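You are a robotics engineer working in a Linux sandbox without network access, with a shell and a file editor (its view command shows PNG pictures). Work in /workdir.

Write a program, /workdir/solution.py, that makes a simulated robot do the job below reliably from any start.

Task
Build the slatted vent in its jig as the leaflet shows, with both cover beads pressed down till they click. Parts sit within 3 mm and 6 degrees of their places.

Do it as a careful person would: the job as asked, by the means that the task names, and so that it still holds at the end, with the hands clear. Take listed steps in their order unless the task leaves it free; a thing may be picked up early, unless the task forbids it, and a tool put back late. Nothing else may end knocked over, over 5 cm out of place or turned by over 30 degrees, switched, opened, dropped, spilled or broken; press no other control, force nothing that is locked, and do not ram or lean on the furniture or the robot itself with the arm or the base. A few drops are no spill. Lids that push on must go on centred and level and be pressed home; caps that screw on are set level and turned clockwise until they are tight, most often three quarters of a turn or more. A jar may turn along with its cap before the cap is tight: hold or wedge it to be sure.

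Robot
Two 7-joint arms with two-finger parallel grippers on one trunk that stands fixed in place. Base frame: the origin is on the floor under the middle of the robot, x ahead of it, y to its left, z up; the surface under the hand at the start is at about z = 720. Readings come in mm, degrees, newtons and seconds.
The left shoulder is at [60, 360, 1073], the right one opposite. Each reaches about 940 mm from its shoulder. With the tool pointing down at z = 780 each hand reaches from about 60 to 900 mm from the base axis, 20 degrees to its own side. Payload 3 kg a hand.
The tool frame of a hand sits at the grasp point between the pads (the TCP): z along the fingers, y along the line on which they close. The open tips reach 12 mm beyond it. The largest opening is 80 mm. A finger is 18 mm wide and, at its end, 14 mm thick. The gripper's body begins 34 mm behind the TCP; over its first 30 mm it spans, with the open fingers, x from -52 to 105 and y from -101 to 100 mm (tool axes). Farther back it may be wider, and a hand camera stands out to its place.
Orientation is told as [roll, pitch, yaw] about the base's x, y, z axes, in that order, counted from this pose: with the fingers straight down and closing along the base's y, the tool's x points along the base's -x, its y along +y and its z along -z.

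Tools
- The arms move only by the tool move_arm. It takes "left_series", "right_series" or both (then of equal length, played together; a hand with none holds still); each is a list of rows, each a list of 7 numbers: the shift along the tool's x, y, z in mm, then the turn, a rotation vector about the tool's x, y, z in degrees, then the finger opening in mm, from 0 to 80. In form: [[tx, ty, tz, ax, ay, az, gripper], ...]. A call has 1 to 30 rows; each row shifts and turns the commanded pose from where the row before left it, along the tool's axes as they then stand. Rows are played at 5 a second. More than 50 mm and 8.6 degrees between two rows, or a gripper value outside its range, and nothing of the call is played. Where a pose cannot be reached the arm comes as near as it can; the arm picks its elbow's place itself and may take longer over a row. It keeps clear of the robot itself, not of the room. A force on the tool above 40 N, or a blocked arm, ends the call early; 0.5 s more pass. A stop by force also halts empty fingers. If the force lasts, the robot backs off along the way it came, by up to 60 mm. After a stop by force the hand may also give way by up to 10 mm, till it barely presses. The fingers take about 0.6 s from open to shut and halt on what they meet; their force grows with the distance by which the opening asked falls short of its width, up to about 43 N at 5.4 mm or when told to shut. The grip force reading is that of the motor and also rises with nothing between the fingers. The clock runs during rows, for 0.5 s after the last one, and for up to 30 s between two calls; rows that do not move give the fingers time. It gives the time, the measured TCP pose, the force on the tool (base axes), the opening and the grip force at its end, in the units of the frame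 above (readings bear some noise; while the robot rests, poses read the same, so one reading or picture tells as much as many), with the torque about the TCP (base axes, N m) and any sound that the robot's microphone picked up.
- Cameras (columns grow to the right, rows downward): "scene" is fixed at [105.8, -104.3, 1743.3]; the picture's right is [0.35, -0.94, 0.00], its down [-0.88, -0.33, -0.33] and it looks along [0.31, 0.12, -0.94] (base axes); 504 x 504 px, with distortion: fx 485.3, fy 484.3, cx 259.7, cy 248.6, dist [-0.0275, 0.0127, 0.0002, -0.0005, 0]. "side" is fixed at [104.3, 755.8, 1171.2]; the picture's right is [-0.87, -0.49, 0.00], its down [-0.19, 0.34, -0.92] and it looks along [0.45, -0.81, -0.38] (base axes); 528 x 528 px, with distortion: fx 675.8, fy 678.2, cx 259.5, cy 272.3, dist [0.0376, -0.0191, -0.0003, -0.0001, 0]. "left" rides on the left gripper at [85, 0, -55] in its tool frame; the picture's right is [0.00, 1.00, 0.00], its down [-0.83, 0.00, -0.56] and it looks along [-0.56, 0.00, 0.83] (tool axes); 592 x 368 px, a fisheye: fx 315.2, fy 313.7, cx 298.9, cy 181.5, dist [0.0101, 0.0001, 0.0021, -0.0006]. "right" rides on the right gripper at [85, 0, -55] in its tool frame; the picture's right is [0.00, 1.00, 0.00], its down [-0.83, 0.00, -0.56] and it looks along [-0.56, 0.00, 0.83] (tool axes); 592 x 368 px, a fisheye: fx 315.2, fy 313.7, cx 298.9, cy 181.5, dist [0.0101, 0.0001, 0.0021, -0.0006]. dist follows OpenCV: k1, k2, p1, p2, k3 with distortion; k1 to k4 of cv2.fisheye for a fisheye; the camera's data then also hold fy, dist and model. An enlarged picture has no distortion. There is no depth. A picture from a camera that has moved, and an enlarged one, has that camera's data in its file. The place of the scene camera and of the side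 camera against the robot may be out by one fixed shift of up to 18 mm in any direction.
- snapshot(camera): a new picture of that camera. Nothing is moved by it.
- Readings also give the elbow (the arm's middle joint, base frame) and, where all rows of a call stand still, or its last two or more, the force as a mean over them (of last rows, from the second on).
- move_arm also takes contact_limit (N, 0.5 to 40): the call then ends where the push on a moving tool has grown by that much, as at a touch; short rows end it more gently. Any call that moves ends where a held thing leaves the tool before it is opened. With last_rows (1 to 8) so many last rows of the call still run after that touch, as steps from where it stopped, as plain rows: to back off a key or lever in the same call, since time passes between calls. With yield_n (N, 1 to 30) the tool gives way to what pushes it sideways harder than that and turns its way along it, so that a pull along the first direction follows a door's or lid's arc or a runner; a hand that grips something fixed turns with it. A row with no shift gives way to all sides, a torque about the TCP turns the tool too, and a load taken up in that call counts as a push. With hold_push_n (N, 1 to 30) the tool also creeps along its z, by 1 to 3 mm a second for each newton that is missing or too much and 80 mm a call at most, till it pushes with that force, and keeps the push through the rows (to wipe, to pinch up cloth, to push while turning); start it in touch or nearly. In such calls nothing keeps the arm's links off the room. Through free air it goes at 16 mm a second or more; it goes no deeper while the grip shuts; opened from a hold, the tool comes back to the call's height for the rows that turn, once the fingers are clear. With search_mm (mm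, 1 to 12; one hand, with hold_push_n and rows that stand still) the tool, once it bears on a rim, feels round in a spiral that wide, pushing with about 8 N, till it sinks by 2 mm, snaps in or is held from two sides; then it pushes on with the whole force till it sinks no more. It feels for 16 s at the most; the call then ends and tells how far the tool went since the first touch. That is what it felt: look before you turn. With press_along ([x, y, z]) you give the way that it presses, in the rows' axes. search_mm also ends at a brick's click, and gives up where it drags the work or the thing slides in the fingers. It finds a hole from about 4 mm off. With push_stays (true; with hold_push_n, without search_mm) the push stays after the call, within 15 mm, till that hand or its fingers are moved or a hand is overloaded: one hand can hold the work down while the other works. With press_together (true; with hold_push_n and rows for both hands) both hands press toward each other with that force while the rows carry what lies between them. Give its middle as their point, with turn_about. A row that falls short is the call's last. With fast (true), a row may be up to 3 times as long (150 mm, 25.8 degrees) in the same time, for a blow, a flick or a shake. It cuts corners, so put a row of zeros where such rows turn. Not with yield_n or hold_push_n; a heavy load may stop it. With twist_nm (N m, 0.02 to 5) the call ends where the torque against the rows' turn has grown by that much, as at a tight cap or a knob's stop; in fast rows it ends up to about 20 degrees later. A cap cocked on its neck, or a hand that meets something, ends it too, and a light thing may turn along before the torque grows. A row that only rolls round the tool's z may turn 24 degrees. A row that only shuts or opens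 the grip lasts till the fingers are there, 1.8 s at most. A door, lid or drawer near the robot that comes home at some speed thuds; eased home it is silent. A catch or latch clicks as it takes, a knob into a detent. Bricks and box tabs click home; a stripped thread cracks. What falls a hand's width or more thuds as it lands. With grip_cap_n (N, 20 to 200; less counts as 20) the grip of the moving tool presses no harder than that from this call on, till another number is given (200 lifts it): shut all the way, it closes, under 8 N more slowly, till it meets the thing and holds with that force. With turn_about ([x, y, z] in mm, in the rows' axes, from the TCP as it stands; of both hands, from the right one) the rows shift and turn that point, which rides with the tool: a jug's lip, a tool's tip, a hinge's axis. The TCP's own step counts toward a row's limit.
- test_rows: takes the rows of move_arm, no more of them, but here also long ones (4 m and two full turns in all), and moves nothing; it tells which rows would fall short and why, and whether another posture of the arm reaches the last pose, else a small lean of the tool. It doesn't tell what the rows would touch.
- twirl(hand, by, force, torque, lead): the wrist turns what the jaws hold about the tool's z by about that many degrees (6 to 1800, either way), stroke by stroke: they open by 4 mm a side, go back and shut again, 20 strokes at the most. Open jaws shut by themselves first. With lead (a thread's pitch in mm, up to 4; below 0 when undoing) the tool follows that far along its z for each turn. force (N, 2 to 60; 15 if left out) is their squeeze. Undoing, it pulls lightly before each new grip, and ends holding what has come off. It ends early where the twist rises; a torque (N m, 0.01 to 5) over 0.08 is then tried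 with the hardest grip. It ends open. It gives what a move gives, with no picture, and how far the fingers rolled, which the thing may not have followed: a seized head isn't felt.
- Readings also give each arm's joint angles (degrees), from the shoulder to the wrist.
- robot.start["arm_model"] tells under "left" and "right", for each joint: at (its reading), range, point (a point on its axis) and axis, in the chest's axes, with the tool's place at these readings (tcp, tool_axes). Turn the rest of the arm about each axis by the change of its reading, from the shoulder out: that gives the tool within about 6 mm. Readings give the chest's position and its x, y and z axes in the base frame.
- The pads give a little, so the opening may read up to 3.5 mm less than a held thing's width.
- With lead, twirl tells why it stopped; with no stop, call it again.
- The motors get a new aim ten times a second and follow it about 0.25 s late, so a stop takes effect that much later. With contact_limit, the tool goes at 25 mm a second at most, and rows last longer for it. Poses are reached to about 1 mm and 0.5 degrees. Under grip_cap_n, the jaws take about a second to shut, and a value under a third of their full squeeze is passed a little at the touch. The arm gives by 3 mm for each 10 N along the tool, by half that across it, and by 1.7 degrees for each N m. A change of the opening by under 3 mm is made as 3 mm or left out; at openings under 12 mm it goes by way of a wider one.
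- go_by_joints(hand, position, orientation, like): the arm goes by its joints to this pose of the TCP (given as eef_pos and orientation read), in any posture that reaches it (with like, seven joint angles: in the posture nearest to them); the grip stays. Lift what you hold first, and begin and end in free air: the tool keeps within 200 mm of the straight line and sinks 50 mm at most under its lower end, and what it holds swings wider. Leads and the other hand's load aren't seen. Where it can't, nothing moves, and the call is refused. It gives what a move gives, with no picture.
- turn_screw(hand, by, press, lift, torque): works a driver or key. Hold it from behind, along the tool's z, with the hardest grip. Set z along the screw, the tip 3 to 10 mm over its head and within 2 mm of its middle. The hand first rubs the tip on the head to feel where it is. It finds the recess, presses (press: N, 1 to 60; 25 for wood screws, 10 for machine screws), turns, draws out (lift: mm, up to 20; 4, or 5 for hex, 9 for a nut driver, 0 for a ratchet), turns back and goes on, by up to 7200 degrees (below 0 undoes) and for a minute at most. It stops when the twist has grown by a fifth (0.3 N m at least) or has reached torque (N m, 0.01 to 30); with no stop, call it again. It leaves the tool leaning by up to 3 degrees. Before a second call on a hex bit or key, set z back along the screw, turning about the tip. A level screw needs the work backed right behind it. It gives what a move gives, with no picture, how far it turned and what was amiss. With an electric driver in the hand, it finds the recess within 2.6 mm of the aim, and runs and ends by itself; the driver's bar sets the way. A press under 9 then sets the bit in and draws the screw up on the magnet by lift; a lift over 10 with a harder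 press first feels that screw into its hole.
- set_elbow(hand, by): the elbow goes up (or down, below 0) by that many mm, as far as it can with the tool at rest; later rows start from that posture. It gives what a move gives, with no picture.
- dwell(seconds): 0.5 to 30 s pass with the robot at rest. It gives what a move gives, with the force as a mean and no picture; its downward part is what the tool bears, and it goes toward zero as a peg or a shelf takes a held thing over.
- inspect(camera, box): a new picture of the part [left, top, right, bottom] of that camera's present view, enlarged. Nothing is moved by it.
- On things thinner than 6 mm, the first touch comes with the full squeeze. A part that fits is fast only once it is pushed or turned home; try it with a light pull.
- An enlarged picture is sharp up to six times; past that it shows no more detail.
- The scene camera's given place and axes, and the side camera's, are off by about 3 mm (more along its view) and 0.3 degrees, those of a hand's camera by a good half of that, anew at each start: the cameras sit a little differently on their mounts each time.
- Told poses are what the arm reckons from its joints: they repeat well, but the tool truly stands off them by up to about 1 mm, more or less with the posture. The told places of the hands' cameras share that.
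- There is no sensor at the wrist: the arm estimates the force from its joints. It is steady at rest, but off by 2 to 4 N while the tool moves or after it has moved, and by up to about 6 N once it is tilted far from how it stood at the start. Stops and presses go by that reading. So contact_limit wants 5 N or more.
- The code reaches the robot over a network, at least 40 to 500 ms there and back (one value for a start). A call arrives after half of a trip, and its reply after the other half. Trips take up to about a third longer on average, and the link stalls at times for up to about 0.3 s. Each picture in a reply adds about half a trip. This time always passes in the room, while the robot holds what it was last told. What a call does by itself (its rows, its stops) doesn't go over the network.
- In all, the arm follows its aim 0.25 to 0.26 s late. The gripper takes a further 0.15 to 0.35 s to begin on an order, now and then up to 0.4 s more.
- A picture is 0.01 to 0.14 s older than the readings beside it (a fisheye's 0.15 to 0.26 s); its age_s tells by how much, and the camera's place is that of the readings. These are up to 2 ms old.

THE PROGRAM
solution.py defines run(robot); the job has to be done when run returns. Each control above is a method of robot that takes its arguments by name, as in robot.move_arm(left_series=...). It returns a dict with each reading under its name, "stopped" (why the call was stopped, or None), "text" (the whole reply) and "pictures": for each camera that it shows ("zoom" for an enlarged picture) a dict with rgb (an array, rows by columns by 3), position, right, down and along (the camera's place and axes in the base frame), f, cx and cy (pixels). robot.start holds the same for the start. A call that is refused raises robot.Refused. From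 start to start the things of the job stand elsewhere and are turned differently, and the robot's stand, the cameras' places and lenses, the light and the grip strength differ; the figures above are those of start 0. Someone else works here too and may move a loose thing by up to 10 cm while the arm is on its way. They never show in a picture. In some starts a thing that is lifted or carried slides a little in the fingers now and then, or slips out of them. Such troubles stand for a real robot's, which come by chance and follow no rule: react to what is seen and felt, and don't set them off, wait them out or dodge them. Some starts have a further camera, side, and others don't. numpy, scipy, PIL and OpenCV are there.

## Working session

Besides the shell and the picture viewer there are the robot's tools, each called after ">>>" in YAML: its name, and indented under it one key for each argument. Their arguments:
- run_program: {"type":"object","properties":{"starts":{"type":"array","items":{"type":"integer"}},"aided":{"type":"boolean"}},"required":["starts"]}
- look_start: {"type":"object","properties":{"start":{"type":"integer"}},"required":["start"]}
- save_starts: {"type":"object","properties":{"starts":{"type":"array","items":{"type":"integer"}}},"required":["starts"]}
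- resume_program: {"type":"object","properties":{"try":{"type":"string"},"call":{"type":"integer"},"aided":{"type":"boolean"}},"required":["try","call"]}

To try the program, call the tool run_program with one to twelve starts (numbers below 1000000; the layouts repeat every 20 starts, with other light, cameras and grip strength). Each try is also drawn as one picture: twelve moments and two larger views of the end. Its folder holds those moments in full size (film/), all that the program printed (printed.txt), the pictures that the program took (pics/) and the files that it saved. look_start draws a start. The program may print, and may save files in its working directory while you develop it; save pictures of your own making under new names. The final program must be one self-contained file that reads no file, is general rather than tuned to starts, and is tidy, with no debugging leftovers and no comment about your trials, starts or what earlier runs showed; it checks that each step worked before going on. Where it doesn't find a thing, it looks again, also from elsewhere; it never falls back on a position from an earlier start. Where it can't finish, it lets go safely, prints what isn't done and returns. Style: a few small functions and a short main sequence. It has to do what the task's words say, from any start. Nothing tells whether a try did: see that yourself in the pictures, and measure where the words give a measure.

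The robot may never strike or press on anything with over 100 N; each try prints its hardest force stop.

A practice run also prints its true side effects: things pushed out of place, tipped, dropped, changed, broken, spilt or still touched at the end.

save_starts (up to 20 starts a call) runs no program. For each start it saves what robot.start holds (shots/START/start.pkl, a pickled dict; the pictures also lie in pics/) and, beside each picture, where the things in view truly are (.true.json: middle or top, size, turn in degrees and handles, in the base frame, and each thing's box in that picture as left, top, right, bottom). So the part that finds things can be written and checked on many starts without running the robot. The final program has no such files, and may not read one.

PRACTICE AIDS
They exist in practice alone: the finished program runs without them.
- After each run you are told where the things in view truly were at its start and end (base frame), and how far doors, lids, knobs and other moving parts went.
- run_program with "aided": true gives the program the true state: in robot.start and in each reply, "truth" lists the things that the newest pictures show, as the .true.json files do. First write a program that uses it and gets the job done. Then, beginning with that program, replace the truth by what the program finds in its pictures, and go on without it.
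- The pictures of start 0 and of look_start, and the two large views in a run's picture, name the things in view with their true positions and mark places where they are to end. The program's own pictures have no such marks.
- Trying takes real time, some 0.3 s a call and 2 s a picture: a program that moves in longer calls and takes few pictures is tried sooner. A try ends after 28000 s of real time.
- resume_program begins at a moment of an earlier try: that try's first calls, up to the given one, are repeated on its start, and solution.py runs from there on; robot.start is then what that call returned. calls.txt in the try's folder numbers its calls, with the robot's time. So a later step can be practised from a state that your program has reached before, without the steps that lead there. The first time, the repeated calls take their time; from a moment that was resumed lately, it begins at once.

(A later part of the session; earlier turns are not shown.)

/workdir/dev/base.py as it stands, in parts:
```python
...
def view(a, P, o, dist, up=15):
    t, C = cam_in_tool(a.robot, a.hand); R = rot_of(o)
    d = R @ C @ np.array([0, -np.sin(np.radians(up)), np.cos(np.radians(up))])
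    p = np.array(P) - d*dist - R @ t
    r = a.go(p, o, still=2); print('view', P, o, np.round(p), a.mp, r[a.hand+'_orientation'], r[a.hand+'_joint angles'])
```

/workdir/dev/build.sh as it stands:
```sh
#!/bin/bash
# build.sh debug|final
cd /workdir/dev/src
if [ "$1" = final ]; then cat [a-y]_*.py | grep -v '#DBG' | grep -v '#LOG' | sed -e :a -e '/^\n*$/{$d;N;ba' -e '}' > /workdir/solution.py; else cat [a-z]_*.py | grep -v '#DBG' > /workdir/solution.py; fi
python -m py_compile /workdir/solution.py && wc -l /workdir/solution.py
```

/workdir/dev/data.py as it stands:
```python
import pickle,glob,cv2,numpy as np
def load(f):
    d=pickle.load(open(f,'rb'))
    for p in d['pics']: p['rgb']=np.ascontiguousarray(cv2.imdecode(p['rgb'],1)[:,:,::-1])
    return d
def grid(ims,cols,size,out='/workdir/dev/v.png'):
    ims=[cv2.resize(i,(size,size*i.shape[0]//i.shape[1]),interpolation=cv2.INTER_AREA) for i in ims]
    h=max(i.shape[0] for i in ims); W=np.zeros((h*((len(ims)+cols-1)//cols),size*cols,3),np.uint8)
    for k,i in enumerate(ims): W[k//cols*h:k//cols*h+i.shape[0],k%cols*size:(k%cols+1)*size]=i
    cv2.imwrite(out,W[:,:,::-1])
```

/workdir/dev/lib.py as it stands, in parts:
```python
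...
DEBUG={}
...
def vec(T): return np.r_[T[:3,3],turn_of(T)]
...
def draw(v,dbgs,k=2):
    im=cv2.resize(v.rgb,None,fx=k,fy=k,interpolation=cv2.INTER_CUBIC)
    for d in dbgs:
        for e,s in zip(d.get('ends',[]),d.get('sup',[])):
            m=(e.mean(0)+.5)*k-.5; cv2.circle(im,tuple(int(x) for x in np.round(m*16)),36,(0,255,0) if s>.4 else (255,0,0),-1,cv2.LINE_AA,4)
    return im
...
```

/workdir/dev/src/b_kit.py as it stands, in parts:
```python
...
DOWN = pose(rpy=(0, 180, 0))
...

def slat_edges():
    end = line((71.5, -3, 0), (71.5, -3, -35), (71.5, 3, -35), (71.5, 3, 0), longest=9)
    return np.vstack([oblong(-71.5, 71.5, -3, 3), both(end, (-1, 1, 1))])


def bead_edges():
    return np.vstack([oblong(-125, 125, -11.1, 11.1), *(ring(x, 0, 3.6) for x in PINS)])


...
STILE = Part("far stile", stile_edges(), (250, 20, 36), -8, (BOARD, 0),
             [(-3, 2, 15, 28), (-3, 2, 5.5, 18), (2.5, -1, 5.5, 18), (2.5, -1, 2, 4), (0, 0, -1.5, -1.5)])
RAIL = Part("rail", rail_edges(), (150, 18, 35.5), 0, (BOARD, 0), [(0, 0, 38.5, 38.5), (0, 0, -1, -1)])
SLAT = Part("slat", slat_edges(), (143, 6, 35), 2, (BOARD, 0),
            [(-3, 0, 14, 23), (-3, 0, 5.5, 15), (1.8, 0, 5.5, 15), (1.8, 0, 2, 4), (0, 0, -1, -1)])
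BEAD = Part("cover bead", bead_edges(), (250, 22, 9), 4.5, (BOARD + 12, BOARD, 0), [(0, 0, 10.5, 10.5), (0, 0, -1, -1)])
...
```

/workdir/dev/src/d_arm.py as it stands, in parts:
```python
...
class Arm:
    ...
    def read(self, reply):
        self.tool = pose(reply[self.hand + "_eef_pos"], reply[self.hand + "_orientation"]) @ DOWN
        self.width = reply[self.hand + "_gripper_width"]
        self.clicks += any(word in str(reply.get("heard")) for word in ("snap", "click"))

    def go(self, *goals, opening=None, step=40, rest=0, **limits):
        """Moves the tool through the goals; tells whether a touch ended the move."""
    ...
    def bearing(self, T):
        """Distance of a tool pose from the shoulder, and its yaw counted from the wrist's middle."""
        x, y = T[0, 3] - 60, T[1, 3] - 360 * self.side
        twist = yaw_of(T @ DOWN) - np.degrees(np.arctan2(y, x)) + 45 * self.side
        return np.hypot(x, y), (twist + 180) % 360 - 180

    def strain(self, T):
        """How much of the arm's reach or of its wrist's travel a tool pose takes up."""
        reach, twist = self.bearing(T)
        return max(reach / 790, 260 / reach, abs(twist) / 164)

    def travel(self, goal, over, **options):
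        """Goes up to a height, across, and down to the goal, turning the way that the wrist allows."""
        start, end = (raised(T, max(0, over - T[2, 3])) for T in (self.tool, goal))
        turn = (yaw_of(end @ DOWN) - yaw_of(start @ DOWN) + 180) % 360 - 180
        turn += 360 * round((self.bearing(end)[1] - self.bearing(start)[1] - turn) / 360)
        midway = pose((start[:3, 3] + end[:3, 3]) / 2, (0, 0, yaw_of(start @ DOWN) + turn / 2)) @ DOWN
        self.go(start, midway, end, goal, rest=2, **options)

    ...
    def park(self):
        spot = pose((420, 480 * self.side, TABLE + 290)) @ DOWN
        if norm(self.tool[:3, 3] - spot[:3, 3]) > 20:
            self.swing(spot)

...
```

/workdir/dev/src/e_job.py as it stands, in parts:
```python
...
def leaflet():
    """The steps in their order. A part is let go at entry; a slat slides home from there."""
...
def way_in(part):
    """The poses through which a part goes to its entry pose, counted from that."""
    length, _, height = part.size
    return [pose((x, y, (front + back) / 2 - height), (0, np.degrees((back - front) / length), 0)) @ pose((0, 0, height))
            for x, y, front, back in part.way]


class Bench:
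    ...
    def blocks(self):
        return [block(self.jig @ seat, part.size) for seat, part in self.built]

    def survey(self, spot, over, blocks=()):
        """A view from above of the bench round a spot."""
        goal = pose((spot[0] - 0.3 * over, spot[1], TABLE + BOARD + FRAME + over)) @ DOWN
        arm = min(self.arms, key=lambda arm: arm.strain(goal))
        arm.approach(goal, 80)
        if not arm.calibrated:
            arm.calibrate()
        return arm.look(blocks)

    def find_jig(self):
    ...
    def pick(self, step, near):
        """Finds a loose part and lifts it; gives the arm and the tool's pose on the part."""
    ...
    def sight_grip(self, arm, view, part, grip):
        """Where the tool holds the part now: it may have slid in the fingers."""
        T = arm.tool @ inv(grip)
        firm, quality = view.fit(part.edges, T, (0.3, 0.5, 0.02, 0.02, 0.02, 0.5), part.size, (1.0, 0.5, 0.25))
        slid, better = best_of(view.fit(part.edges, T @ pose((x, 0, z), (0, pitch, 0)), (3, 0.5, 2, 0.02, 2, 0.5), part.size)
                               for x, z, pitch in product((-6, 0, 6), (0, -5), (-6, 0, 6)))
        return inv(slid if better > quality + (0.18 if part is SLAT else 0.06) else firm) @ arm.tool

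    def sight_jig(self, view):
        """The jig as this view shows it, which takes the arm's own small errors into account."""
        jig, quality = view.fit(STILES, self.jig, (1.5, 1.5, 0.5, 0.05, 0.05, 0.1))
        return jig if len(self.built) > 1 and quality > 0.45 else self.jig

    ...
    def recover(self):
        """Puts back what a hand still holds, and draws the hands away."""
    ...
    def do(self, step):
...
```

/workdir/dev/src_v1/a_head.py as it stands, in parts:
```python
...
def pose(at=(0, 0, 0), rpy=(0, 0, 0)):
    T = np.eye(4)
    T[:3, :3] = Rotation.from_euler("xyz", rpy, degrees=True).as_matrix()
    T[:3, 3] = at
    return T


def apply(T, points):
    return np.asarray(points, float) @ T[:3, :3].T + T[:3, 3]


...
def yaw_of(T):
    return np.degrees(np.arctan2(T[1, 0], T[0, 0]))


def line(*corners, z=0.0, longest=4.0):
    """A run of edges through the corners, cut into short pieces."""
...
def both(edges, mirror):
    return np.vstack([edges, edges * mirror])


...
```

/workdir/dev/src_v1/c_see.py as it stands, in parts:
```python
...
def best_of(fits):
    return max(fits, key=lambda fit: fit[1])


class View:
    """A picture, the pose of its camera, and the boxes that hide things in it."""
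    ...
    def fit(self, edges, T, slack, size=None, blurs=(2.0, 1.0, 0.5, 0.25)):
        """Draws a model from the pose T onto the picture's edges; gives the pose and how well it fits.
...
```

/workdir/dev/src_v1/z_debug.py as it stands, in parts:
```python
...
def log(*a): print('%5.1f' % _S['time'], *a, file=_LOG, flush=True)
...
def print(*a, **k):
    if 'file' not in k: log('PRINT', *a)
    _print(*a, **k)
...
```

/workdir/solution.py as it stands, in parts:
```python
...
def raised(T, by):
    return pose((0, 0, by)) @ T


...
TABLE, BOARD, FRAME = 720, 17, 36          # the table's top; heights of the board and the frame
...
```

```bash
cd /workdir/runs; tail -32 013_start15/log.txt | cut -c1-200; echo; grep -n -B14 -m2 "PRINT" 013_start14/log.txt | cut -c1-200
```

```text
151.7    fit sight_jig 0.80 shift [ 1.15 -1.33  0.33 -0.    0.01 -0.23] 
156.1    guarded insert left [ 0.68 -0.47 -1.03 -0.3  -0.03 -0.16] False
157.2    guarded insert left [-0.34  0.61  1.84  0.4  -0.05  0.06] False
157.2 LOOK v027 call 120 insert l w 5.1 [600.5  -2.5 795.8  30.    0.   -0.4] [ 20  55  27  81 -46  77  62]
157.2    fit sight_grip 0.71 shift [ 0.   -0.05  0.   -0.   -0.   -0.  ] | slat est-true [-0.3 -1.7 -0.6] tilt 31
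157.2    best sight_grip 0.76 [-0.95  0.07 -3.31  0.01  4.61  0.1 ] | slat est-true [-2.6  0.  -3.4] tilt 31
157.2    ENDS slat [-2.9  -2.76] [0.34 0.56] [0.64 0.47]
163.0 LOOK v028 call 124 is_seated l w 60.2 [600.   12.4 824.6   0.3   0.   -0.3] [ -3  44  39 104 -38  46  56]
163.0    fit sight_jig 0.81 shift [-0.37 -0.62  1.27 -0.02 -0.08 -0.13] 
163.0    fit is_seated 0.75 shift [-0.    0.   -0.33 -0.   -0.   -0.02] | slat est-true [-2.  -0.2  1.5] tilt 40
167.8 LOOK v029 call 128 survey l w 79.9 [ 574.3  273.8 1023.2    0.2   -0.1   -0.2] [ -3  -1  12 128   0  54   9]
167.8    SIGHT slat [154.95 234.89  -1.03  -0.     0.    89.87] q [0.83] [0.83 0.82 0.81 0.76 0.73 0.73 0.7  0.62 0.56 0.51] | slat est-true [-0.2 -1.2  0.4] tilt 0
173.8 LOOK v030 call 132 look_closely l w 15.6 [754.1 273.5 843.7   0.2   0.1 -89.8] [-32  57  51  88 -49  59 -57]
173.8    best look_closely 0.89 [ 1.39 -0.24  0.01  0.   -0.    0.1 ] | slat est-true [-0.4 -2.6  0.4] tilt 0
176.9    guarded pick left [-0.91  0.35  0.01  0.1  -0.3  -0.24] False
178.3 LOOK v031 call 137 pick l w 5.1 [754.8 272.1 773.7  -0.1  -0.3 -89.9] [-29  64  47  85 -53  55 -56]
178.3    fit pick 0.61 shift [-0.01  0.24 -0.02 -0.   -0.    0.14] | slat est-true [-0.2 -2.6 -0.6] tilt 1
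183.7 LOOK v032 call 140 insert l w 5.1 [598.  -44.2 815.8  30.1   2.7   1.4] [ 23  60  31  68 -44  87  61]
183.7    fit sight_grip 0.57 shift [ 0.05 -0.03  0.   -0.   -0.    0.08] | slat est-true [-0.4 -0.6 -0.9] tilt 30
183.7    best sight_grip 0.76 [ 4.07  0.    0.3  -0.    0.82  0.03] | slat est-true [ 3.4 -0.6 -0.8] tilt 30
183.7    fit sight_jig 0.80 shift [-0.2  -1.17  0.39 -0.02 -0.01 -0.21] 
189.8    guarded insert left [-1.08  1.05 -3.01  0.08  0.35 -0.16] False
191.2    guarded insert left [-0.24 -0.54  0.68  0.18  0.06  0.14] False
191.2 LOOK v033 call 147 insert l w 5.4 [595.3 -33.4 795.4  29.7  -0.9  -0.9] [ 21  58  31  76 -49  80  64]
191.2    fit sight_grip 0.53 shift [-0.33 -0.61 -0.   -0.    0.    0.17] | slat est-true [ 6.8 -1.5 -1.4] tilt 33
191.2    best sight_grip 0.64 [ 1.83 -0.27  3.55 -0.02  7.   -0.37] | slat est-true [ 6.8 -3.1  2. ] tilt 33
191.2    ENDS slat [-1.61 -1.75] [-0.07 -1.16] [-1.2  -1.13]
197.1 LOOK v034 call 151 is_seated l w 60.2 [599.8 -16.5 825.3   0.2   0.2  -0.3] [ -2  49  43  99 -42  50  59]
197.1    fit sight_jig 0.56 shift [-0.36 -0.27  1.19 -0.06 -0.01 -0.17] 
197.1    fit is_seated 0.39 shift [-0.    0.   -1.62  0.    0.01  0.16] | slat est-true [ 6.8 27.9 -4.5] tilt 92
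197.1 PRINT the slat does not sit in its place
197.1 PRINT Not done: the slat does not sit in its place

144-294.3    ENDS slat [-0.93 -0.71] [ 0.06 -0.09] [ 0.12 -0.3 ]
145-300.8 LOOK v046 call 204 is_seated l w 60.1 [400.  153.  824.3  -0.3   0.   -0.3] [ 80  11 -43 155  25  18  13]
146-300.8    fit sight_jig 0.79 shift [-0.66  0.26  0.88 -0.03 -0.08  0.1 ] 
147-300.8    fit is_seated 0.76 shift [-0.   -0.   -0.4   0.   -0.   -0.08] | slat est-true [-0.4  0.   1.3] tilt 40
148-307.3 LOOK v047 call 208 survey l w 80.0 [ 376.1  324.1 1023.5   -0.1   -0.1    0. ] [  4 -40   3 162   2  57   5]
149-307.3    SIGHT slat [-55.97 234.88  -1.09  -0.02  -0.    90.02] q [0.8] [0.8  0.8  0.7  0.69 0.69 0.64 0.57 0.57 0.54 0.5 ] | slat est-true [-0.1 -0.4  0.6] tilt 0
150-313.8 LOOK v048 call 212 look_closely l w 15.8 [344.3 324.2 844.8   0.2  -0.  -90.1] [ 55 -19 -63 173 -49  23 -51]
151-313.8    best look_closely 0.80 [ 0.26  0.2  -0.04 -0.01  0.01 -0.06] | slat est-true [ 0.1 -0.7  0.5] tilt 0
152-315.5    REACH left hand  row 2 (row 2: the arm would meet the robot's body; short by 18.0 mm and 0.0 degrees)
153-316.4    REACH left hand  row 1 (row 1: joint 4 at its end (1 is at the shoulder); short by 24.0 mm and 0.0 degrees)
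154-317.4    REACH left hand  row 1 (row 1: joint 4 at its end (1 is at the shoulder); short by 7.0 mm and 0.0 degrees)
155-317.4    guarded pick left [ -0.01  -0.31 -36.98   0.2   -0.    -0.14] False
156-319.2 LOOK v049 call 217 pick l w 0.0 [344.8 324.5 811.   -0.2  -0.  -90.1] [ 81  -4 -84 174 -30   8 -63]
157-319.2    fit pick 0.80 shift [ 0.24 -0.01 -0.01 -0.   -0.    0.03] | slat est-true [ 0.1 -0.9  0.5] tilt 0
158:319.2 PRINT the slat is not in the fingers
159-327.4    REFUSED go_by_joints it found no way there; nothing moved
160-333.6    REACH right hand row 22 (row 22: the arm would meet the other arm; short by 8.0 mm and 0.0 degrees)
161-335.8    REACH right hand row 1 (row 1: the arm would meet the other arm; short by 23.0 mm and 0.0 degrees)
162-335.8 LOOK v050 call 225 survey r w 80.0 [ 277.3  278.8 1022.     0.     0.    -0.1] [ 32  34  50  91 -28  68  87]
163-335.8    SIGHT slat [-55.39 234.59  -1.05  -0.01   0.01  90.13] q [0.87] [0.87 0.82 0.76 0.72 0.69 0.64 0.6  0.59 0.58 0.58] | slat est-true [ 0.5 -0.7  0.6] tilt 0
164-346.8 LOOK v051 call 231 look_closely l w 16.1 [344.8 324.5 843.9  -0.1   0.1 -89.7] [ 50 -16 -56 174 -42  21 -55]
165-346.8    best look_closely 0.82 [-0.26 -0.43 -0.03 -0.    0.02 -0.16] | slat est-true [ 0.1 -0.5  0.6] tilt 0
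166-348.6    REACH left hand  row 2 (row 2: joint 4 at its end (1 is at the shoulder); short by 17.0 mm and 0.0 degrees)
167-349.6    REACH left hand  row 1 (row 1: joint 4 at its end (1 is at the shoulder); short by 22.0 mm and 0.0 degrees)
168-350.5    REACH left hand  row 1 (row 1: joint 4 at its end (1 is at the shoulder); short by 7.0 mm and 0.0 degrees)
169-350.5    guarded pick left [  0.06   0.33 -36.33   0.4    0.     0.07] False
170-352.0 LOOK v052 call 236 pick l w 0.0 [345.4 324.6 810.4  -0.4  -0.  -90.3] [ 80  -4 -82 174 -27   8 -65]
171-352.0    fit pick 0.79 shift [ 0.46  0.25 -0.01 -0.   -0.   -0.01] | slat est-true [ 0.3 -0.9  0.6] tilt 0
172:352.0 PRINT the slat is not in the fingers
```

```bash
cd /workdir/runs; for d in 013_start*; do echo == $d $(grep -c REACH $d/log.txt) $(grep -c REFUSED $d/log.txt); awk '/ENDS/{s=$0; sub(/.*ENDS /,"",s); split(s,a,"]"); gsub(/ +/," ",a[1]); printf "%s] ", substr(a[1],1,2) substr(a[1],index(a[1],"["))} /heard: snap/{printf "SNAP "} END{print ""}' $d/log.txt; grep "fit is_seated" $d/log.txt | awk '{printf "%s ", $4} END{print ""}'; done
```

```text
== 013_start0 0 0
fa[ 0.39 -0.11] ra[-0.12 0.28] ra[0.64 1.13] sl[-1.61 -2.21] sl[-0.94 -0.5 ] sl[-0.9 -0.62] sl[-1.48 -0.61] sl[-1.17 -0.6 ] sl[-0.77 -0.27] co[0.76 0.87] SNAP co[1.5 1.41] SNAP 
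0.83 0.79 0.88 0.70 0.72 0.66 0.74 0.72 0.68 0.82 0.80 
== 013_start10 0 0
fa[0.48 0.36] ra[-0.62 0.69] ra[1.02 0.77] sl[-1.65 -0.88] sl[-1.06 -0.79] sl[-0.94 -0.45] sl[-1.74 -4.86] sl[-0.49 0.25] sl[-1.24 -1.17] co[0.4 0.95] SNAP co[1.55 1.23] SNAP 
0.86 0.87 0.84 0.76 0.76 0.73 0.76 0.76 0.76 0.84 0.84 
== 013_start12 0 0
fa[0.28 0.26] ra[0.33 0.86] ra[-0.15 -0.01] sl[0.1 0.57] sl[-0.47 -0.42] sl[0.03 0.02] sl[-0.58 -0.41] sl[-1.2 -1.26] sl[-1.39 -1.48] co[0.41 1.03] SNAP co[1.81 1.84] SNAP 
0.76 0.88 0.88 0.73 0.73 0.70 0.75 0.74 0.72 0.85 0.81 
== 013_start13 0 0
fa[0.83 0.36] ra[-0.48 0.16] ra[-0.67 1.21] sl[-1.24 -1.52] sl[-0.47 -1.59] sl[-1.02 -0.92] sl[-0.04 0.27] sl[-1.67 -1.01] sl[-1.82 -1.42] co[0.4 0.76] SNAP co[0.48 1.69] SNAP 
0.85 0.90 0.89 0.72 0.72 0.68 0.74 0.73 0.70 0.83 0.84 
== 013_start14 27 4
fa[1.14 0.66] ra[-0.17 0.43] ra[0.04 0.52] sl[-0.08 0.2 ] sl[-0.9 -1.04] sl[-0.44 -0.16] sl[-0.93 -0.71] sl[-0.66 -2.21] 
0.83 0.88 0.89 0.75 0.76 0.53 0.76 0.76 
== 013_start15 0 0
fa[ 1.1 -0.08] ra[-0.77 0.47] ra[-1.09 0.92] sl[-2.9 -2.76] sl[-1.61 -1.75] 
0.87 0.89 0.88 0.75 0.39 
== 013_start19 0 0
fa[0.32 0.19] ra[-0.81 -0.05] ra[-1.27 0.17] sl[-0.64 -1.28] sl[-0.99 -0.49] sl[-1.7 -1.63] sl[-1.04 -0.59] sl[-1.41 -0.69] sl[-1.5 -0.96] co[ 0.4 -0.51] SNAP co[0.88 1.26] SNAP 
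0.85 0.84 0.84 0.75 0.76 0.75 0.76 0.75 0.51 0.76 0.85 
== 013_start2 0 0
fa[0.11 0.03] ra[-0.49 0.46] ra[0.35 1.28] sl[-0.72 -0.9 ] sl[-0.6 -0.67] sl[-0.97 -1.18] sl[-0.97 -0.26] sl[-1.32 -1.75] sl[-1.73 -1.7 ] co[0.53 1.04] SNAP co[1.2 0.98] SNAP 
0.82 0.89 0.84 0.68 0.69 0.65 0.71 0.71 0.69 0.81 0.80 
```

```bash
cd /workdir/dev; cat >> lib.py <<'E'
PARTS={p.name:p for p in (STILE,RAIL,SLAT,BEAD)}
def view_of(f):
    d=load(f); v=View(d['pics'][0],d['eye'],d['blocks']); v.rgb=d['pics'][0]['rgb']; v.d=d; v.tool=d['tool']; return v
E
cat > t10.py <<'E'
from lib import *
ims=[]
for n in ('v031_pick','v032_insert','v026_insert'):
    v=view_of(f'/workdir/runs/013_start15/{n}.pkl'); v.blocks=v.blocks[:7]
    T=v.tool@inv(pose((0,0,2))@DOWN)
    for x in (0,4):
        R,q=v.fit(SLAT.edges,T@pose((x,0,0)),(1,.5,1,.02,1,.5),SLAT.size); print(n,x,q,vec(inv(T)@R)); ims.append(draw(v,[dict(DEBUG)])[:,350:850])
grid(ims,6,330)
E
python t10.py
```

```text
v031_pick 0 0.8788010692072266 [-0.34 -0.    0.41 -0.   -0.19 -0.09]
v031_pick 4 0.8361542488672132 [ 2.52  0.    0.27  0.    0.52 -0.15]
v032_insert 0 0.7972861642714784 [-0.09 -0.02  0.16 -0.   -0.26 -0.03]
v032_insert 4 0.7495568035121328 [ 3.78 -0.01  0.37  0.    1.05 -0.07]
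v026_insert 0 0.8138736461740587 [ 0.27 -0.06 -0.62 -0.   -0.42  0.  ]
v026_insert 4 0.7073729916915426 [ 3.71 -0.05 -0.15  0.    0.98 -0.02]
```

View /workdir/dev/v.png

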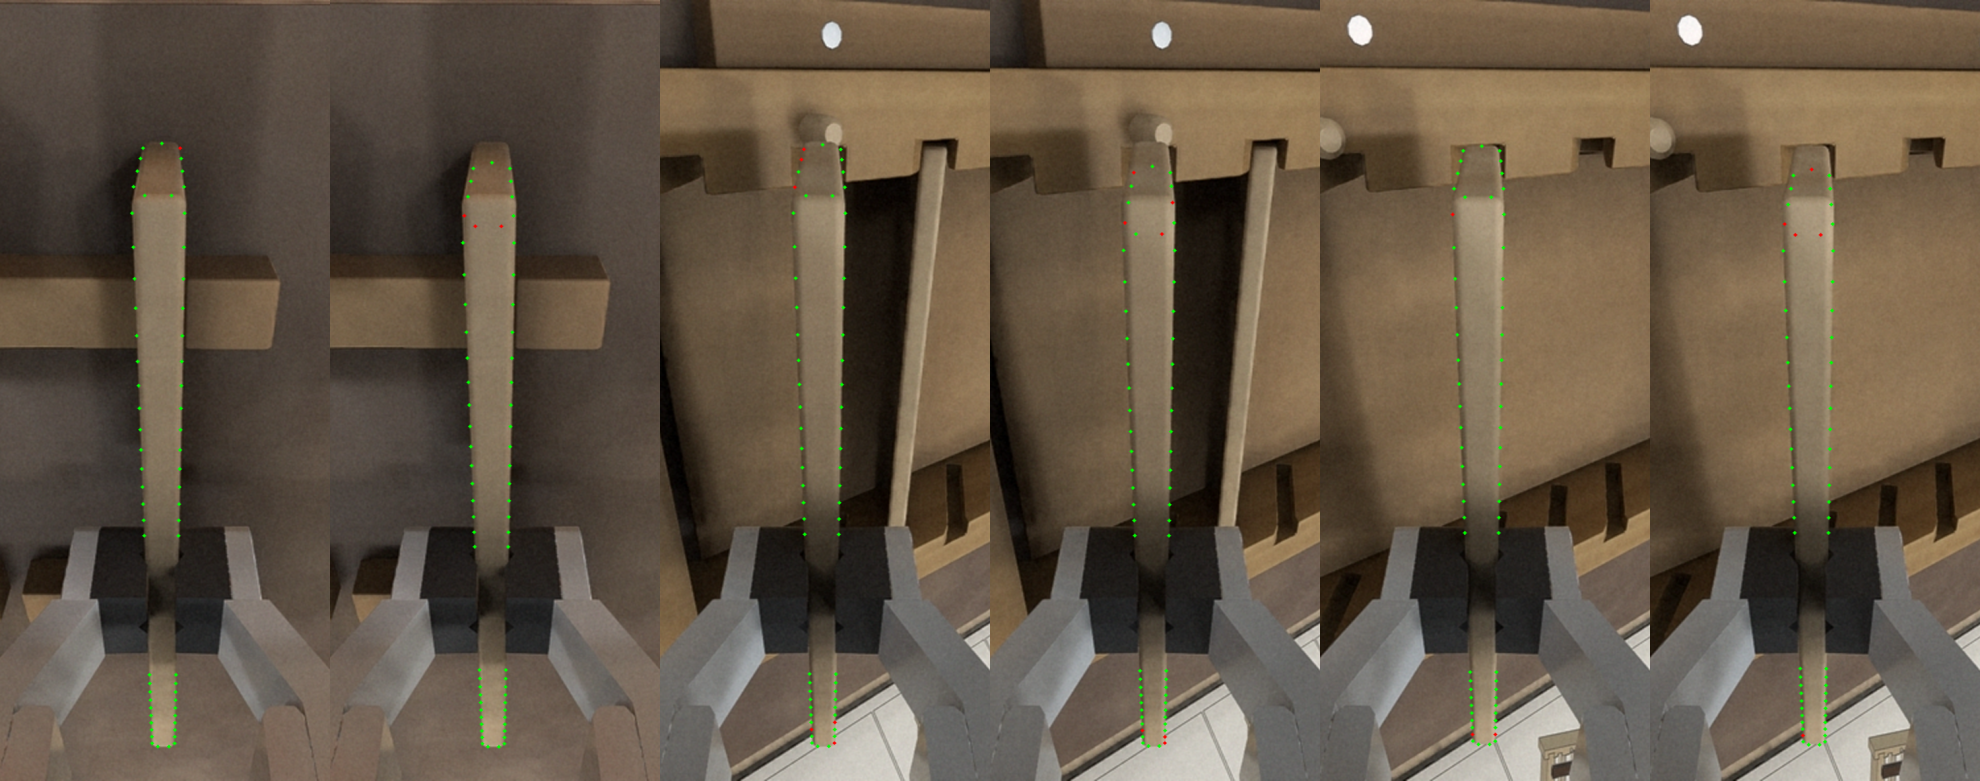

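```bash
cd /workdir/dev; cat > t11.py <<'E'
from lib import *
import re
def slatB():
    end=np.vstack([line((71.5,-2.4,0),(71.5,2.4,0),longest=1.7),line((71.5,-2,-35),(71.5,2,-35),longest=2)])
    return np.vstack([both(line((-71.5,3),(71.5,3)),(1,-1,1)),both(end,(-1,1,1))])
models=dict(A=SLAT.edges,B=slatB())
res={k:[] for k in models}
for d in sorted(glob.glob('/workdir/runs/013_*')):
    fs=sorted(glob.glob(d+'/v*.pkl'))
    for a,b in zip(fs,fs[1:]):
        if a.endswith('pick.pkl') and b.endswith('insert.pkl'):
            v=view_of(b)
            if v.d['w']>8: continue
            T=v.tool@inv(pose((0,0,2))@DOWN); ends=[(-71,0,0),(71,0,0)]
            for k,E in models.items():
                R0,q0=v.fit(E,T,(1,.5,.5,.02,.5,.5),SLAT.size)
                fits=[v.fit(E,T@pose((x,0,z),(0,p,0)),(2,.5,1.5,.02,1.5,.5),SLAT.size) for x,z,p in product((-6,-3,0,3,6),(0,-4),(-6,-3,0,3,6))]
                far=[(R,q) for R,q in fits if norm(apply(R,ends)-apply(R0,ends),axis=1).max()>2.5]
                R,q=best_of(far); res[k].append((q0,q,*vec(inv(T)@R0)[[0,2,4]],*vec(inv(R0)@R)[[0,2,4]]))
for k in res:
    r=np.array(res[k]); print(k,len(r),'q0',np.percentile(r[:,0],[0,10,50,100]),'gain',np.sort(r[:,1]-r[:,0])[-8:],'mean',r[:,2:5].mean(0),'sd',r[:,2:5].std(0)); print(r[np.argsort(r[:,1]-r[:,0])[-8:]])
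E
time python t11.py
```

```text
A 43 q0 [0.64 0.69 0.78 0.87] gain [0.02 0.02 0.04 0.04 0.05 0.06 0.08 0.17] mean [-0.02  0.07 -0.18] sd [0.47 0.29 0.23]
[[ 0.77  0.79 -0.6   0.35 -0.42  0.48 -0.46 -1.66]
 [ 0.7   0.73  0.01  0.17 -0.66  0.91 -2.4  -1.67]
 [ 0.8   0.84 -0.95 -0.46 -0.06  2.1   0.73  1.27]
 [ 0.71  0.76 -0.4   0.19 -0.36  1.25 -2.58 -3.  ]
 [ 0.67  0.71 -0.25  0.05 -0.2   3.08  0.39  1.65]
 [ 0.72  0.78 -0.23  0.29 -0.67  0.88 -2.29 -1.6 ]
 [ 0.68  0.76  0.04 -0.17 -0.57  1.21 -2.94 -2.04]
 [ 0.64  0.8  -0.32 -0.61 -0.53  0.48 -0.69 -2.05]]
B 43 q0 [0.69 0.74 0.83 0.89] gain [-0.01 -0.    0.01  0.01  0.01  0.01  0.06  0.11] mean [-0.1   0.17 -0.13] sd [0.47 0.32 0.2 ]
[[ 0.76  0.75 -0.43  0.17  0.13 -5.33  1.19 -0.47]
 [ 0.76  0.75 -0.09  0.55 -0.44  0.97 -2.59 -1.81]
 [ 0.75  0.76 -0.07 -0.27 -0.12  0.58 -0.18 -1.88]
 [ 0.74  0.75 -0.7   0.59 -0.53  1.29 -3.63 -2.71]
 [ 0.76  0.77  0.38  0.23 -0.16 -6.5  -2.48  5.81]
 [ 0.73  0.74 -0.16 -0.02 -0.09  1.47 -7.46  0.92]
 [ 0.73  0.79 -0.08  0.23 -0.28 -1.58 -3.28 -3.12]
 [ 0.69  0.81 -0.4  -0.72 -0.35 -3.5  -2.4  -1.81]]
real	1m8.691s
user	1m6.761s
sys	0m0.228s
```

```bash
cd /workdir/runs; grep -c "left the tool" 0*/log.txt 0*/printed.txt 2>/dev/null | grep -v ":0"; for d in 01[023]_start*; do awk -v d=$d '/fit pick/{f=1; pk=$4} /fit sight_grip/{if(f){a=$0}} /best sight_grip/{if(f){split(a,x," "); if ($4-x[4]>0.12) {print d, pk; print substr(a,1,150); print substr($0,1,150)}; f=0}}' $d/log.txt; done; cat 010_start3/log.txt | grep -B6 -A2 "left the tool" | cut -c1-200; cat 012_start10/log.txt | grep  "left the tool" | cut -c1-200
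```

```text
010_start3/log.txt:2
012_start10/log.txt:2
012_start15/log.txt:4
005_start4/printed.txt:1
010_start3/printed.txt:1
012_start10/printed.txt:1
012_start15/printed.txt:2
010_start0 0.60
141.8    fit sight_grip 0.60 shift [-0.03 -0.05 -0.    0.    0.   -0.03] | rail est-true [ 0.8 -0.5  0.5] tilt 1
141.8    best sight_grip 0.81 [ 0.04 -0.05  0.37 -0.   -0.43 -0.01] | rail est-true [ 1.  -0.5  0.9] tilt 1
010_start19 0.70
 76.4    fit sight_grip 0.64 shift [ 0.02  0.01 -0.    0.   -0.01 -0.  ] | rail est-true [1.4 0.7 1.1] tilt 0
 76.4    best sight_grip 0.88 [ 0.32  0.01 -0.21 -0.   -0.65  0.01] | rail est-true [1.9 0.7 0.9] tilt 0
010_start19 0.70
146.1    fit sight_grip 0.68 shift [-0.01 -0.01  0.01  0.   -0.02 -0.07] | rail est-true [1.  0.5 0.7] tilt 0
146.1    best sight_grip 0.86 [ 0.25 -0.01 -0.5  -0.   -0.61 -0.06] | rail est-true [1.5 0.5 0.2] tilt 0
010_start19 0.61
179.8    fit sight_grip 0.70 shift [ 0.    0.01  0.    0.   -0.01  0.1 ] | slat est-true [ 1.5 -0.5  0.4] tilt 31
179.8    best sight_grip 0.83 [ 0.01  0.01 -0.24  0.   -0.48  0.11] | slat est-true [ 1.7 -0.4  0.2] tilt 31
010_start19 0.61
209.5    fit sight_grip 0.66 shift [-0.01  0.06  0.    0.   -0.    0.04] | slat est-true [ 0.6 -0.5  0.8] tilt 31
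209.5    best sight_grip 0.82 [-1.55  0.04 -0.26  0.   -1.03  0.03] | slat est-true [-0.6 -0.4  0.6] tilt 31
010_start19 0.57
275.4    fit sight_grip 0.58 shift [-0.05  0.02  0.    0.   -0.    0.06] | slat est-true [ 1.4 -0.2 -0. ] tilt 31
275.4    best sight_grip 0.83 [-0.02  0.01  0.27  0.   -0.4   0.05] | slat est-true [ 1.5 -0.3  0.2] tilt 31
010_start19 0.61
307.1    fit sight_grip 0.62 shift [ 0.05  0.03  0.    0.   -0.    0.01] | slat est-true [ 1.5 -0.5  1.1] tilt 31
307.1    best sight_grip 0.81 [ 1.49  0.18 -3.44  0.01 -2.74 -0.11] | slat est-true [ 3.8  1.3 -1.8] tilt 31
012_start10 0.55
285.3    fit sight_grip 0.61 shift [-0.01  0.    0.   -0.    0.    0.  ] | rail est-true [ 0.8 -0.6  0.6] tilt 0
285.3    best sight_grip 0.84 [-0.02  0.    0.45  0.   -0.27 -0.01] | rail est-true [ 0.8 -0.6  1. ] tilt 0
012_start10 0.60
316.2    fit sight_grip 0.61 shift [ 0.01  0.02  0.   -0.    0.   -0.01] | rail est-true [ 0.9 -0.2  0.2] tilt 0
316.2    best sight_grip 0.83 [-0.08  0.04  0.78 -0.   -0.29 -0.  ] | rail est-true [ 0.9 -0.2  1. ] tilt 0
012_start10 0.59
631.4    fit sight_grip 0.59 shift [ 0.16  0.01  0.01 -0.   -0.   -0.03] | bead est-true [0.2 1.2 0.5] tilt 0
631.4    best sight_grip 0.78 [-0.38  0.01  0.77  0.    0.01 -0.03] | bead est-true [0.2 0.6 1.2] tilt 0
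012_start11 0.72
 79.3    fit sight_grip 0.69 shift [ 0.01  0.02 -0.    0.   -0.   -0.03] | rail est-true [ 0.7 -0.5  0.2] tilt 1
 79.3    best sight_grip 0.88 [ 0.22  0.03 -0.04  0.   -0.52 -0.02] | rail est-true [ 1.  -0.4  0.1] tilt 1
012_start14 0.61
510.4    fit sight_grip 0.71 shift [ 0.34  0.04  0.01 -0.   -0.    0.02] | bead est-true [1.1 0.9 1. ] tilt 0
510.4    best sight_grip 0.84 [-1.28  0.07  0.77  0.   -0.03  0.01] | bead est-true [ 1.1 -0.7  1.7] tilt 0
012_start15 0.72
 93.5    fit sight_grip 0.70 shift [ 0.01 -0.    0.    0.   -0.    0.02] | rail est-true [-0.2  0.9 -0.3] tilt 0
 93.5    best sight_grip 0.85 [ 0.04 -0.    0.54  0.   -0.52  0.01] | rail est-true [0.  0.9 0.3] tilt 0
012_start15 0.69
124.9    fit sight_grip 0.67 shift [ 0.   -0.03 -0.    0.    0.   -0.02] | rail est-true [0.1 0.3 0.1] tilt 1
124.9    best sight_grip 0.86 [ 0.11 -0.02  0.34  0.   -0.6  -0.02] | rail est-true [0.4 0.4 0.4] tilt 1
012_start15 0.72
249.3    fit sight_grip 0.46 shift [ 0.04  0.05 -0.    0.   -0.   -0.09] | slat est-true [-0.2 -3.9  3. ] tilt 35
249.3    best sight_grip 0.70 [-4.53  0.04 -1.99 -0.    0.44  0.  ] | slat est-true [-4.9 -2.8  1.2] tilt 35
012_start15 0.80
285.1    fit sight_grip 0.45 shift [-0.21  0.16  0.   -0.    0.    0.88] | slat est-true [-1.8 -1.1 -1.4] tilt 35
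285.1    best sight_grip 0.72 [-5.28 -0.21  1.06 -0.04 -7.79  1.  ] | slat est-true [-4.5 -2.  -0.6] tilt 35
012_start8 0.80
229.0    fit sight_grip 0.55 shift [-0.17  0.03 -0.    0.   -0.    0.05] | slat est-true [ 0.2 -1.7  3.2] tilt 29
229.0    best sight_grip 0.75 [-2.39 -0.03 -2.69  0.   -0.99  0.15] | slat est-true [-1.7 -0.4  0.9] tilt 29
012_start8 0.79
266.5    fit sight_grip 0.53 shift [-0.12 -0.07 -0.   -0.   -0.   -0.1 ] | slat est-true [ 0.5 -1.7  2.3] tilt 30
266.5    best sight_grip 0.84 [ 0.34 -0.05 -2.6  -0.    0.02 -0.1 ] | slat est-true [ 1.  -0.4  0.1] tilt 30
012_start8 0.80
392.6    fit sight_grip 0.61 shift [-0.4  -0.01 -0.   -0.   -0.   -0.06] | slat est-true [ 0.2 -1.2  2.3] tilt 30
392.6    best sight_grip 0.77 [-0.12  0.01 -2.83 -0.   -0.31 -0.1 ] | slat est-true [ 0.6  0.2 -0.1] tilt 30
013_start10 0.63
107.1    fit sight_grip 0.59 shift [ 0.01  0.01  0.   -0.    0.    0.02] | rail est-true [1.  0.2 0.1] tilt 1
107.1    best sight_grip 0.80 [-0.07  0.03  0.8   0.   -0.32  0.03] | rail est-true [1.  0.2 0.9] tilt 1
013_start10 0.78
246.8    fit sight_grip 0.62 shift [-0.12  0.02 -0.   -0.    0.    0.13] | slat est-true [-0.3 -0.7  1.7] tilt 30
246.8    best sight_grip 0.81 [ 0.28  0.02 -1.53 -0.01 -2.63  0.09] | slat est-true [0.8 0.1 0.3] tilt 30
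013_start12 0.66
 90.5    fit sight_grip 0.66 shift [-0.    0.01  0.01  0.   -0.01 -0.02] | rail est-true [ 0.7 -0.1  0.2] tilt 0
 90.5    best sight_grip 0.90 [-0.05  0.03  0.29  0.   -0.2  -0.  ] | rail est-true [ 0.7 -0.1  0.4] tilt 0
013_start13 0.70
102.0    fit sight_grip 0.68 shift [-0.03  0.01  0.   -0.   -0.01  0.03] | rail est-true [ 0.5  0.2 -0.2] tilt 0
102.0    best sight_grip 0.86 [ 0.14 -0.   -0.15  0.   -0.54  0.03] | rail est-true [ 0.8  0.2 -0.4] tilt 0
013_start13 0.63
257.4    fit sight_grip 0.58 shift [ 0.05  0.09  0.    0.   -0.01 -0.09] | slat est-true [ 0.6  0.4 -0.4] tilt 31
257.4    best sight_grip 0.75 [-1.17  0.38 -4.07  0.02 -3.98 -0.29] | slat est-true [ 0.3  2.7 -3.7] tilt 31
013_start14 0.61
 44.4    fit sight_grip 0.64 shift [-0.11 -0.01  0.02  0.    0.01 -0.01] | stile est-true [ 0.3 -1.5  0.3] tilt 3
 44.4    best sight_grip 0.83 [0.66 0.   0.54 0.   0.01 0.01] | stile est-true [ 0.3 -0.7  0.8] tilt 3
013_start14 0.69
 90.1    fit sight_grip 0.72 shift [ 0.01  0.01  0.01  0.   -0.02 -0.05] | rail est-true [ 1.  -0.   0.2] tilt 0
 90.1    best sight_grip 0.88 [ 0.08  0.   -0.11  0.   -0.4  -0.01] | rail est-true [ 1.2 -0.   0.1] tilt 0
013_start14 0.71
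129.4    fit sight_grip 0.67 shift [-0.01  0.01 -0.    0.    0.   -0.06] | rail est-true [ 1.2 -0.4  0. ] tilt 0
129.4    best sight_grip 0.87 [ 0.08  0.04  0.36  0.   -0.46 -0.02] | rail est-true [ 1.5 -0.4  0.4] tilt 0
013_start14 0.59
169.1    fit sight_grip 0.63 shift [ 0.04  0.    0.   -0.   -0.   -0.02] | slat est-true [ 1.1  0.5 -0.5] tilt 30
169.1    best sight_grip 0.78 [ 0.51  0.01 -0.41  0.01 -1.97 -0.09] | slat est-true [ 2.1  0.8 -0.9] tilt 30
013_start15 0.71
 78.7    fit sight_grip 0.67 shift [-0.   -0.04  0.    0.    0.    0.01] | rail est-true [-0.4  1.2  0.5] tilt 0
 78.7    best sight_grip 0.84 [ 0.06 -0.04  0.48 -0.   -0.57  0.01] | rail est-true [-0.2  1.1  1. ] tilt 0
013_start15 0.61
183.7    fit sight_grip 0.57 shift [ 0.05 -0.03  0.   -0.   -0.    0.08] | slat est-true [-0.4 -0.6 -0.9] tilt 30
183.7    best sight_grip 0.76 [ 4.07  0.    0.3  -0.    0.82  0.03] | slat est-true [ 3.4 -0.6 -0.8] tilt 30
013_start19 0.71
 90.1    fit sight_grip 0.66 shift [ 0.    0.01 -0.    0.   -0.   -0.03] | rail est-true [ 1.2 -0.3  0.3] tilt 1
 90.1    best sight_grip 0.88 [ 0.31  0.   -0.2   0.   -0.69 -0.01] | rail est-true [ 1.7 -0.3  0.1] tilt 1
013_start19 0.72
133.1    fit sight_grip 0.68 shift [-0.03  0.   -0.    0.    0.    0.04] | rail est-true [1.3 0.2 0.7] tilt 1
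133.1    best sight_grip 0.88 [ 0.23  0.01  0.07 -0.   -0.66  0.05] | rail est-true [1.7 0.3 0.7] tilt 1
013_start19 0.71
418.9    fit sight_grip 0.77 shift [-0.03  0.01  0.   -0.    0.01  0.04] | bead est-true [ 0.5 -1.5  0.3] tilt 0
418.9    best sight_grip 0.90 [ 0.34  0.01 -0.08 -0.    0.35  0.04] | bead est-true [ 0.5 -1.2  0.2] tilt 0
 26.6    SIGHT far stile [158.66  -0.64  -0.17   0.01  -0.    89.95] q [] [] | stile est-true [-0.3 -0.7  1.1] tilt 0
 39.0 LOOK v006 call 14 look_closely r w 26.8 creep 0.6 [709.32 -10.32 835.28   0.31   0.12  89.91]
 39.0    best look_closely 0.71 [ 2.75 -0.41  0.13 -0.01 -0.09  0.07] | stile est-true [0.1 2.1 1.2] tilt 0
 42.6    guarded pick left [0.93 0.39 0.32 0.1  0.2  0.03] False
 44.2 LOOK v007 call 19 pick r w 20.0 creep 0.5 [709.34  -8.8  766.03  -0.17   0.21  89.88]
 44.2    fit pick 0.70 shift [-0.6   0.73  0.23  0.   -0.01 -0.1 ] | stile est-true [0.4 1.4 1.5] tilt 0
 47.9    call 21 stop: stopped in row 8 (right hand): the held thing left the tool; the comma heard: None [626.3, -9.3, 793.3] [-1.9, 0.9, 1.5]
 47.9 PRINT right arm stopped: stopped in row 8 (right hand): the held thing left the tool; the commanded pose is now the measured one
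 54.7 LOOK v008 call 25 survey r w 80.0 creep 0.2 [ 634.65   -7.19 1023.19   -0.17   -0.16   -0.16]
 54.7    fit sightings 0.59 shift [ 0.2  -0.44  0.08  0.01  0.02  0.  ] | stile est-true [ 3.6  1.2 -5.7] tilt 5
266.3    call 227 stop: stopped in row 4 (right hand): the held thing left the tool; the comma heard: None [527.3, -100.3, 817.4] [-2.0, 0.0, -1.5]
266.3 PRINT right arm stopped: stopped in row 4 (right hand): the held thing left the tool; the commanded pose is now the measured one
```

```bash
cd /workdir/dev; python - <<'E'
s=open('src/b_kit.py').read()
a=s.index('def slat_edges'); b=s.index('def bead_edges')
s=s[:a]+'''def slat_edges():
    end = np.vstack([line((71.5, -2.4), (71.5, 2.4), longest=1.7), line((71.5, -2), (71.5, 2), z=-35, longest=2)])
    return np.vstack([both(line((-71.5, 3), (71.5, 3)), (1, -1, 1)), both(end, (-1, 1, 1))])


'''+s[b:]
open('src/b_kit.py','w').write(s)
E
cat > t12.py <<'E'
from lib import *
def truth(v,R,size):
    c=apply(R,(0,0,-size[2]/2+4*(size[2]==36))); t=min([t for t in v.d['truth'] if 'tilt' in t],key=lambda t:norm(np.array(t['centre'])-c)); return c-t['centre']
rows=[]
for d in sorted(glob.glob('/workdir/runs/013_*')+glob.glob('/workdir/runs/012_start[89]')):
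    fs=sorted(glob.glob(d+'/v*.pkl'))
    for a,b in zip(fs,fs[1:]):
        if a.endswith('pick.pkl') and b.endswith('insert.pkl'):
            u=view_of(a); v=view_of(b); w=u.d['w']
            part=SLAT if w<8 else RAIL if w<18.6 else STILE if w<20.6 else BEAD
            if part is not SLAT: continue
            T=u.tool@inv(pose((0,0,part.hold))@DOWN); T=pose(T[:3,3],(0,0,yaw_of(T))); T[2,3]=772
            T,qp=u.fit(part.edges,T,(1.5,1.5,.1,.02,.02,1),part.size)
            T=v.tool@inv(u.tool)@T
            fits=[v.fit(part.edges,T@pose((0,0,z),(0,p,0)),(.1,.5,2,.02,2,.5),part.size) for z,p in product((0,-3,-6),(0,-3,3,-6,6))]
            R0,q0=fits[0]; R,q=best_of(fits); s0=vec(inv(T)@R0); s=vec(inv(T)@R)
            rows.append([q0,q,*s0[[0,2,4]],*s[[0,2,4]]])
            if abs(s[2])>.9 or abs(s[4])>.9 or abs(s0[2])>.9 or abs(s0[4])>.9: print(b[14:-11],'pick %.2f'%qp,'first %.2f'%q0,s0[[0,2,4]],truth(v,R0,part.size),'best %.2f'%q,s[[0,2,4]],truth(v,R,part.size))
r=np.array(rows); print(len(r),np.median(r,0),np.percentile(r[:,1],[0,10,50]))
E
time python t12.py
```

```text
012_start8/v035 pick 0.59 first 0.85 [-0.04 -2.29 -0.26] [ 0.42 -0.42  0.87] best 0.85 [-0.11 -2.16 -0.19] [ 0.32 -0.48  0.99]
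012_start8/v041 pick 0.74 first 0.88 [ 0.02 -2.15  0.03] [ 0.84 -0.43  0.19] best 0.88 [ 0.02 -2.15  0.03] [ 0.84 -0.43  0.19]
012_start8/v061 pick 0.59 first 0.69 [-0.02 -0.95 -1.43] [ 0.98 -0.49  1.19] best 0.87 [-0.13 -1.95  0.02] [ 0.43 -0.01  0.31]
013_start10/v044 pick 0.86 first 0.85 [-0.04 -2.32 -0.05] [-0.33  0.4  -0.26] best 0.86 [-0.11 -2.23 -0.01] [-0.41  0.35 -0.18]
013_start12/v027 pick 0.80 first 0.75 [-0.1   0.96 -0.66] [ 1.2  -0.53  1.38] best 0.75 [-0.1   0.96 -0.66] [ 1.2  -0.53  1.38]
55 [ 0.83  0.84 -0.03  0.22 -0.2  -0.03  0.21 -0.19] [0.72 0.77 0.84]
real	0m17.402s
user	0m16.794s
sys	0m0.209s
```

```bash
cd /workdir/dev/src; python - <<'E'
s=open('e_job.py').read()
a=s.index('        T = arm.tool @ inv(grip)\n        firm'); b=s.index('    def sight_jig')
s=s[:a]+'''        T = arm.tool @ inv(grip)
        fits = [view.fit(part.edges, T @ pose((0, 0, z), (0, pitch, 0)), (0.1, 0.5, 2, 0.02, 2, 0.5), part.size)
                for z, pitch in product((0, -3, -6), (0, -3, 3, -6, 6))]
        T, _ = best_of([(fits[0][0], fits[0][1] + 0.05), *fits])
        return inv(T) @ arm.tool

'''+s[b:]
s=s.replace('''        goal = pose((spot[0] - 0.3 * over, spot[1], TABLE + BOARD + FRAME + over)) @ DOWN
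        arm = min(self.arms, key=lambda arm: arm.strain(goal))
''','''        lean = np.clip((480 - spot[0]) / 6, 0, 28)
        goal = pose((*spot[:2], TABLE + BOARD + FRAME), (0, lean, 0)) @ pose((-0.3 * over, 0, over)) @ DOWN
        arm = min(self.arms, key=lambda arm: arm.bearing(goal)[0])
''')
open('e_job.py','w').write(s)
s=open('d_arm.py').read()
s=s.replace("260 / reach","295 / reach").replace("(420, 480 * self.side, TABLE + 290)","(430, 570 * self.side, TABLE + 290)")
open('d_arm.py','w').write(s)
E
cp z_debug.py ../z_base.py
cat > ../z_drop.py <<'E'

# ---- drop data collection
import random
_rng = random.Random()
def _drop(bench, step):
    arm, grip = bench.pick(step, apply(bench.jig, (*step.supply, 0))); part = step.part
    goal = bench.jig @ step.entry @ raised(way_in(part)[0], 4) @ grip
    rows = []
    real = arm.robot.move_arm
    over = bench.jig[2, 3] + 25 + part.size[2] + part.hold
    class Catch:
        def move_arm(s, **k): rows.extend(k[arm.hand + '_series']); return _S['r'] | dict(stopped=None)
    r0 = arm.robot; arm.robot = Catch(); arm.travel(goal, over); arm.robot = r0
    k = _rng.randrange(0, len(rows) - 2)
    rows = rows[:k + 4]
    for r in rows[k:]: r[6] = part.size[1] + 9.0
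    arm.opening = part.size[1] + 9.0
    arm.read(arm.robot.move_arm(**{arm.hand + '_series': rows})); bench.taken = None
    at = arm.tool[:3, 3].copy(); log('DROP', part.name, k, at)
    arm.go(rest=4)
    bench.survey(at, 250, bench.blocks()); log('   TRUTH', [(t['name'], t['centre'], t['yaw'], t['tilt']) for t in _S['truth'] if t.get('tilt', 0) not in (0, 40)])
    bench.survey(at + (60, 40, 0), 200, bench.blocks())
def _run(robot):
    bench = Bench(robot); bench.find_jig()
    _rng.seed(int(robot.start['left_eef_pos'][0] * 10))
    steps = list(leaflet()); n = _rng.choice([3, 3, 4, 5, 6])
    for step in steps[:n]: bench.do(step)
    for step in steps[n:]:
        try: _drop(bench, step)
        except Trouble as t: log('T', t); bench.recover()
E
../build.sh debug; cat ../z_drop.py >> /workdir/solution.py
```

```text
676 /workdir/solution.py
```

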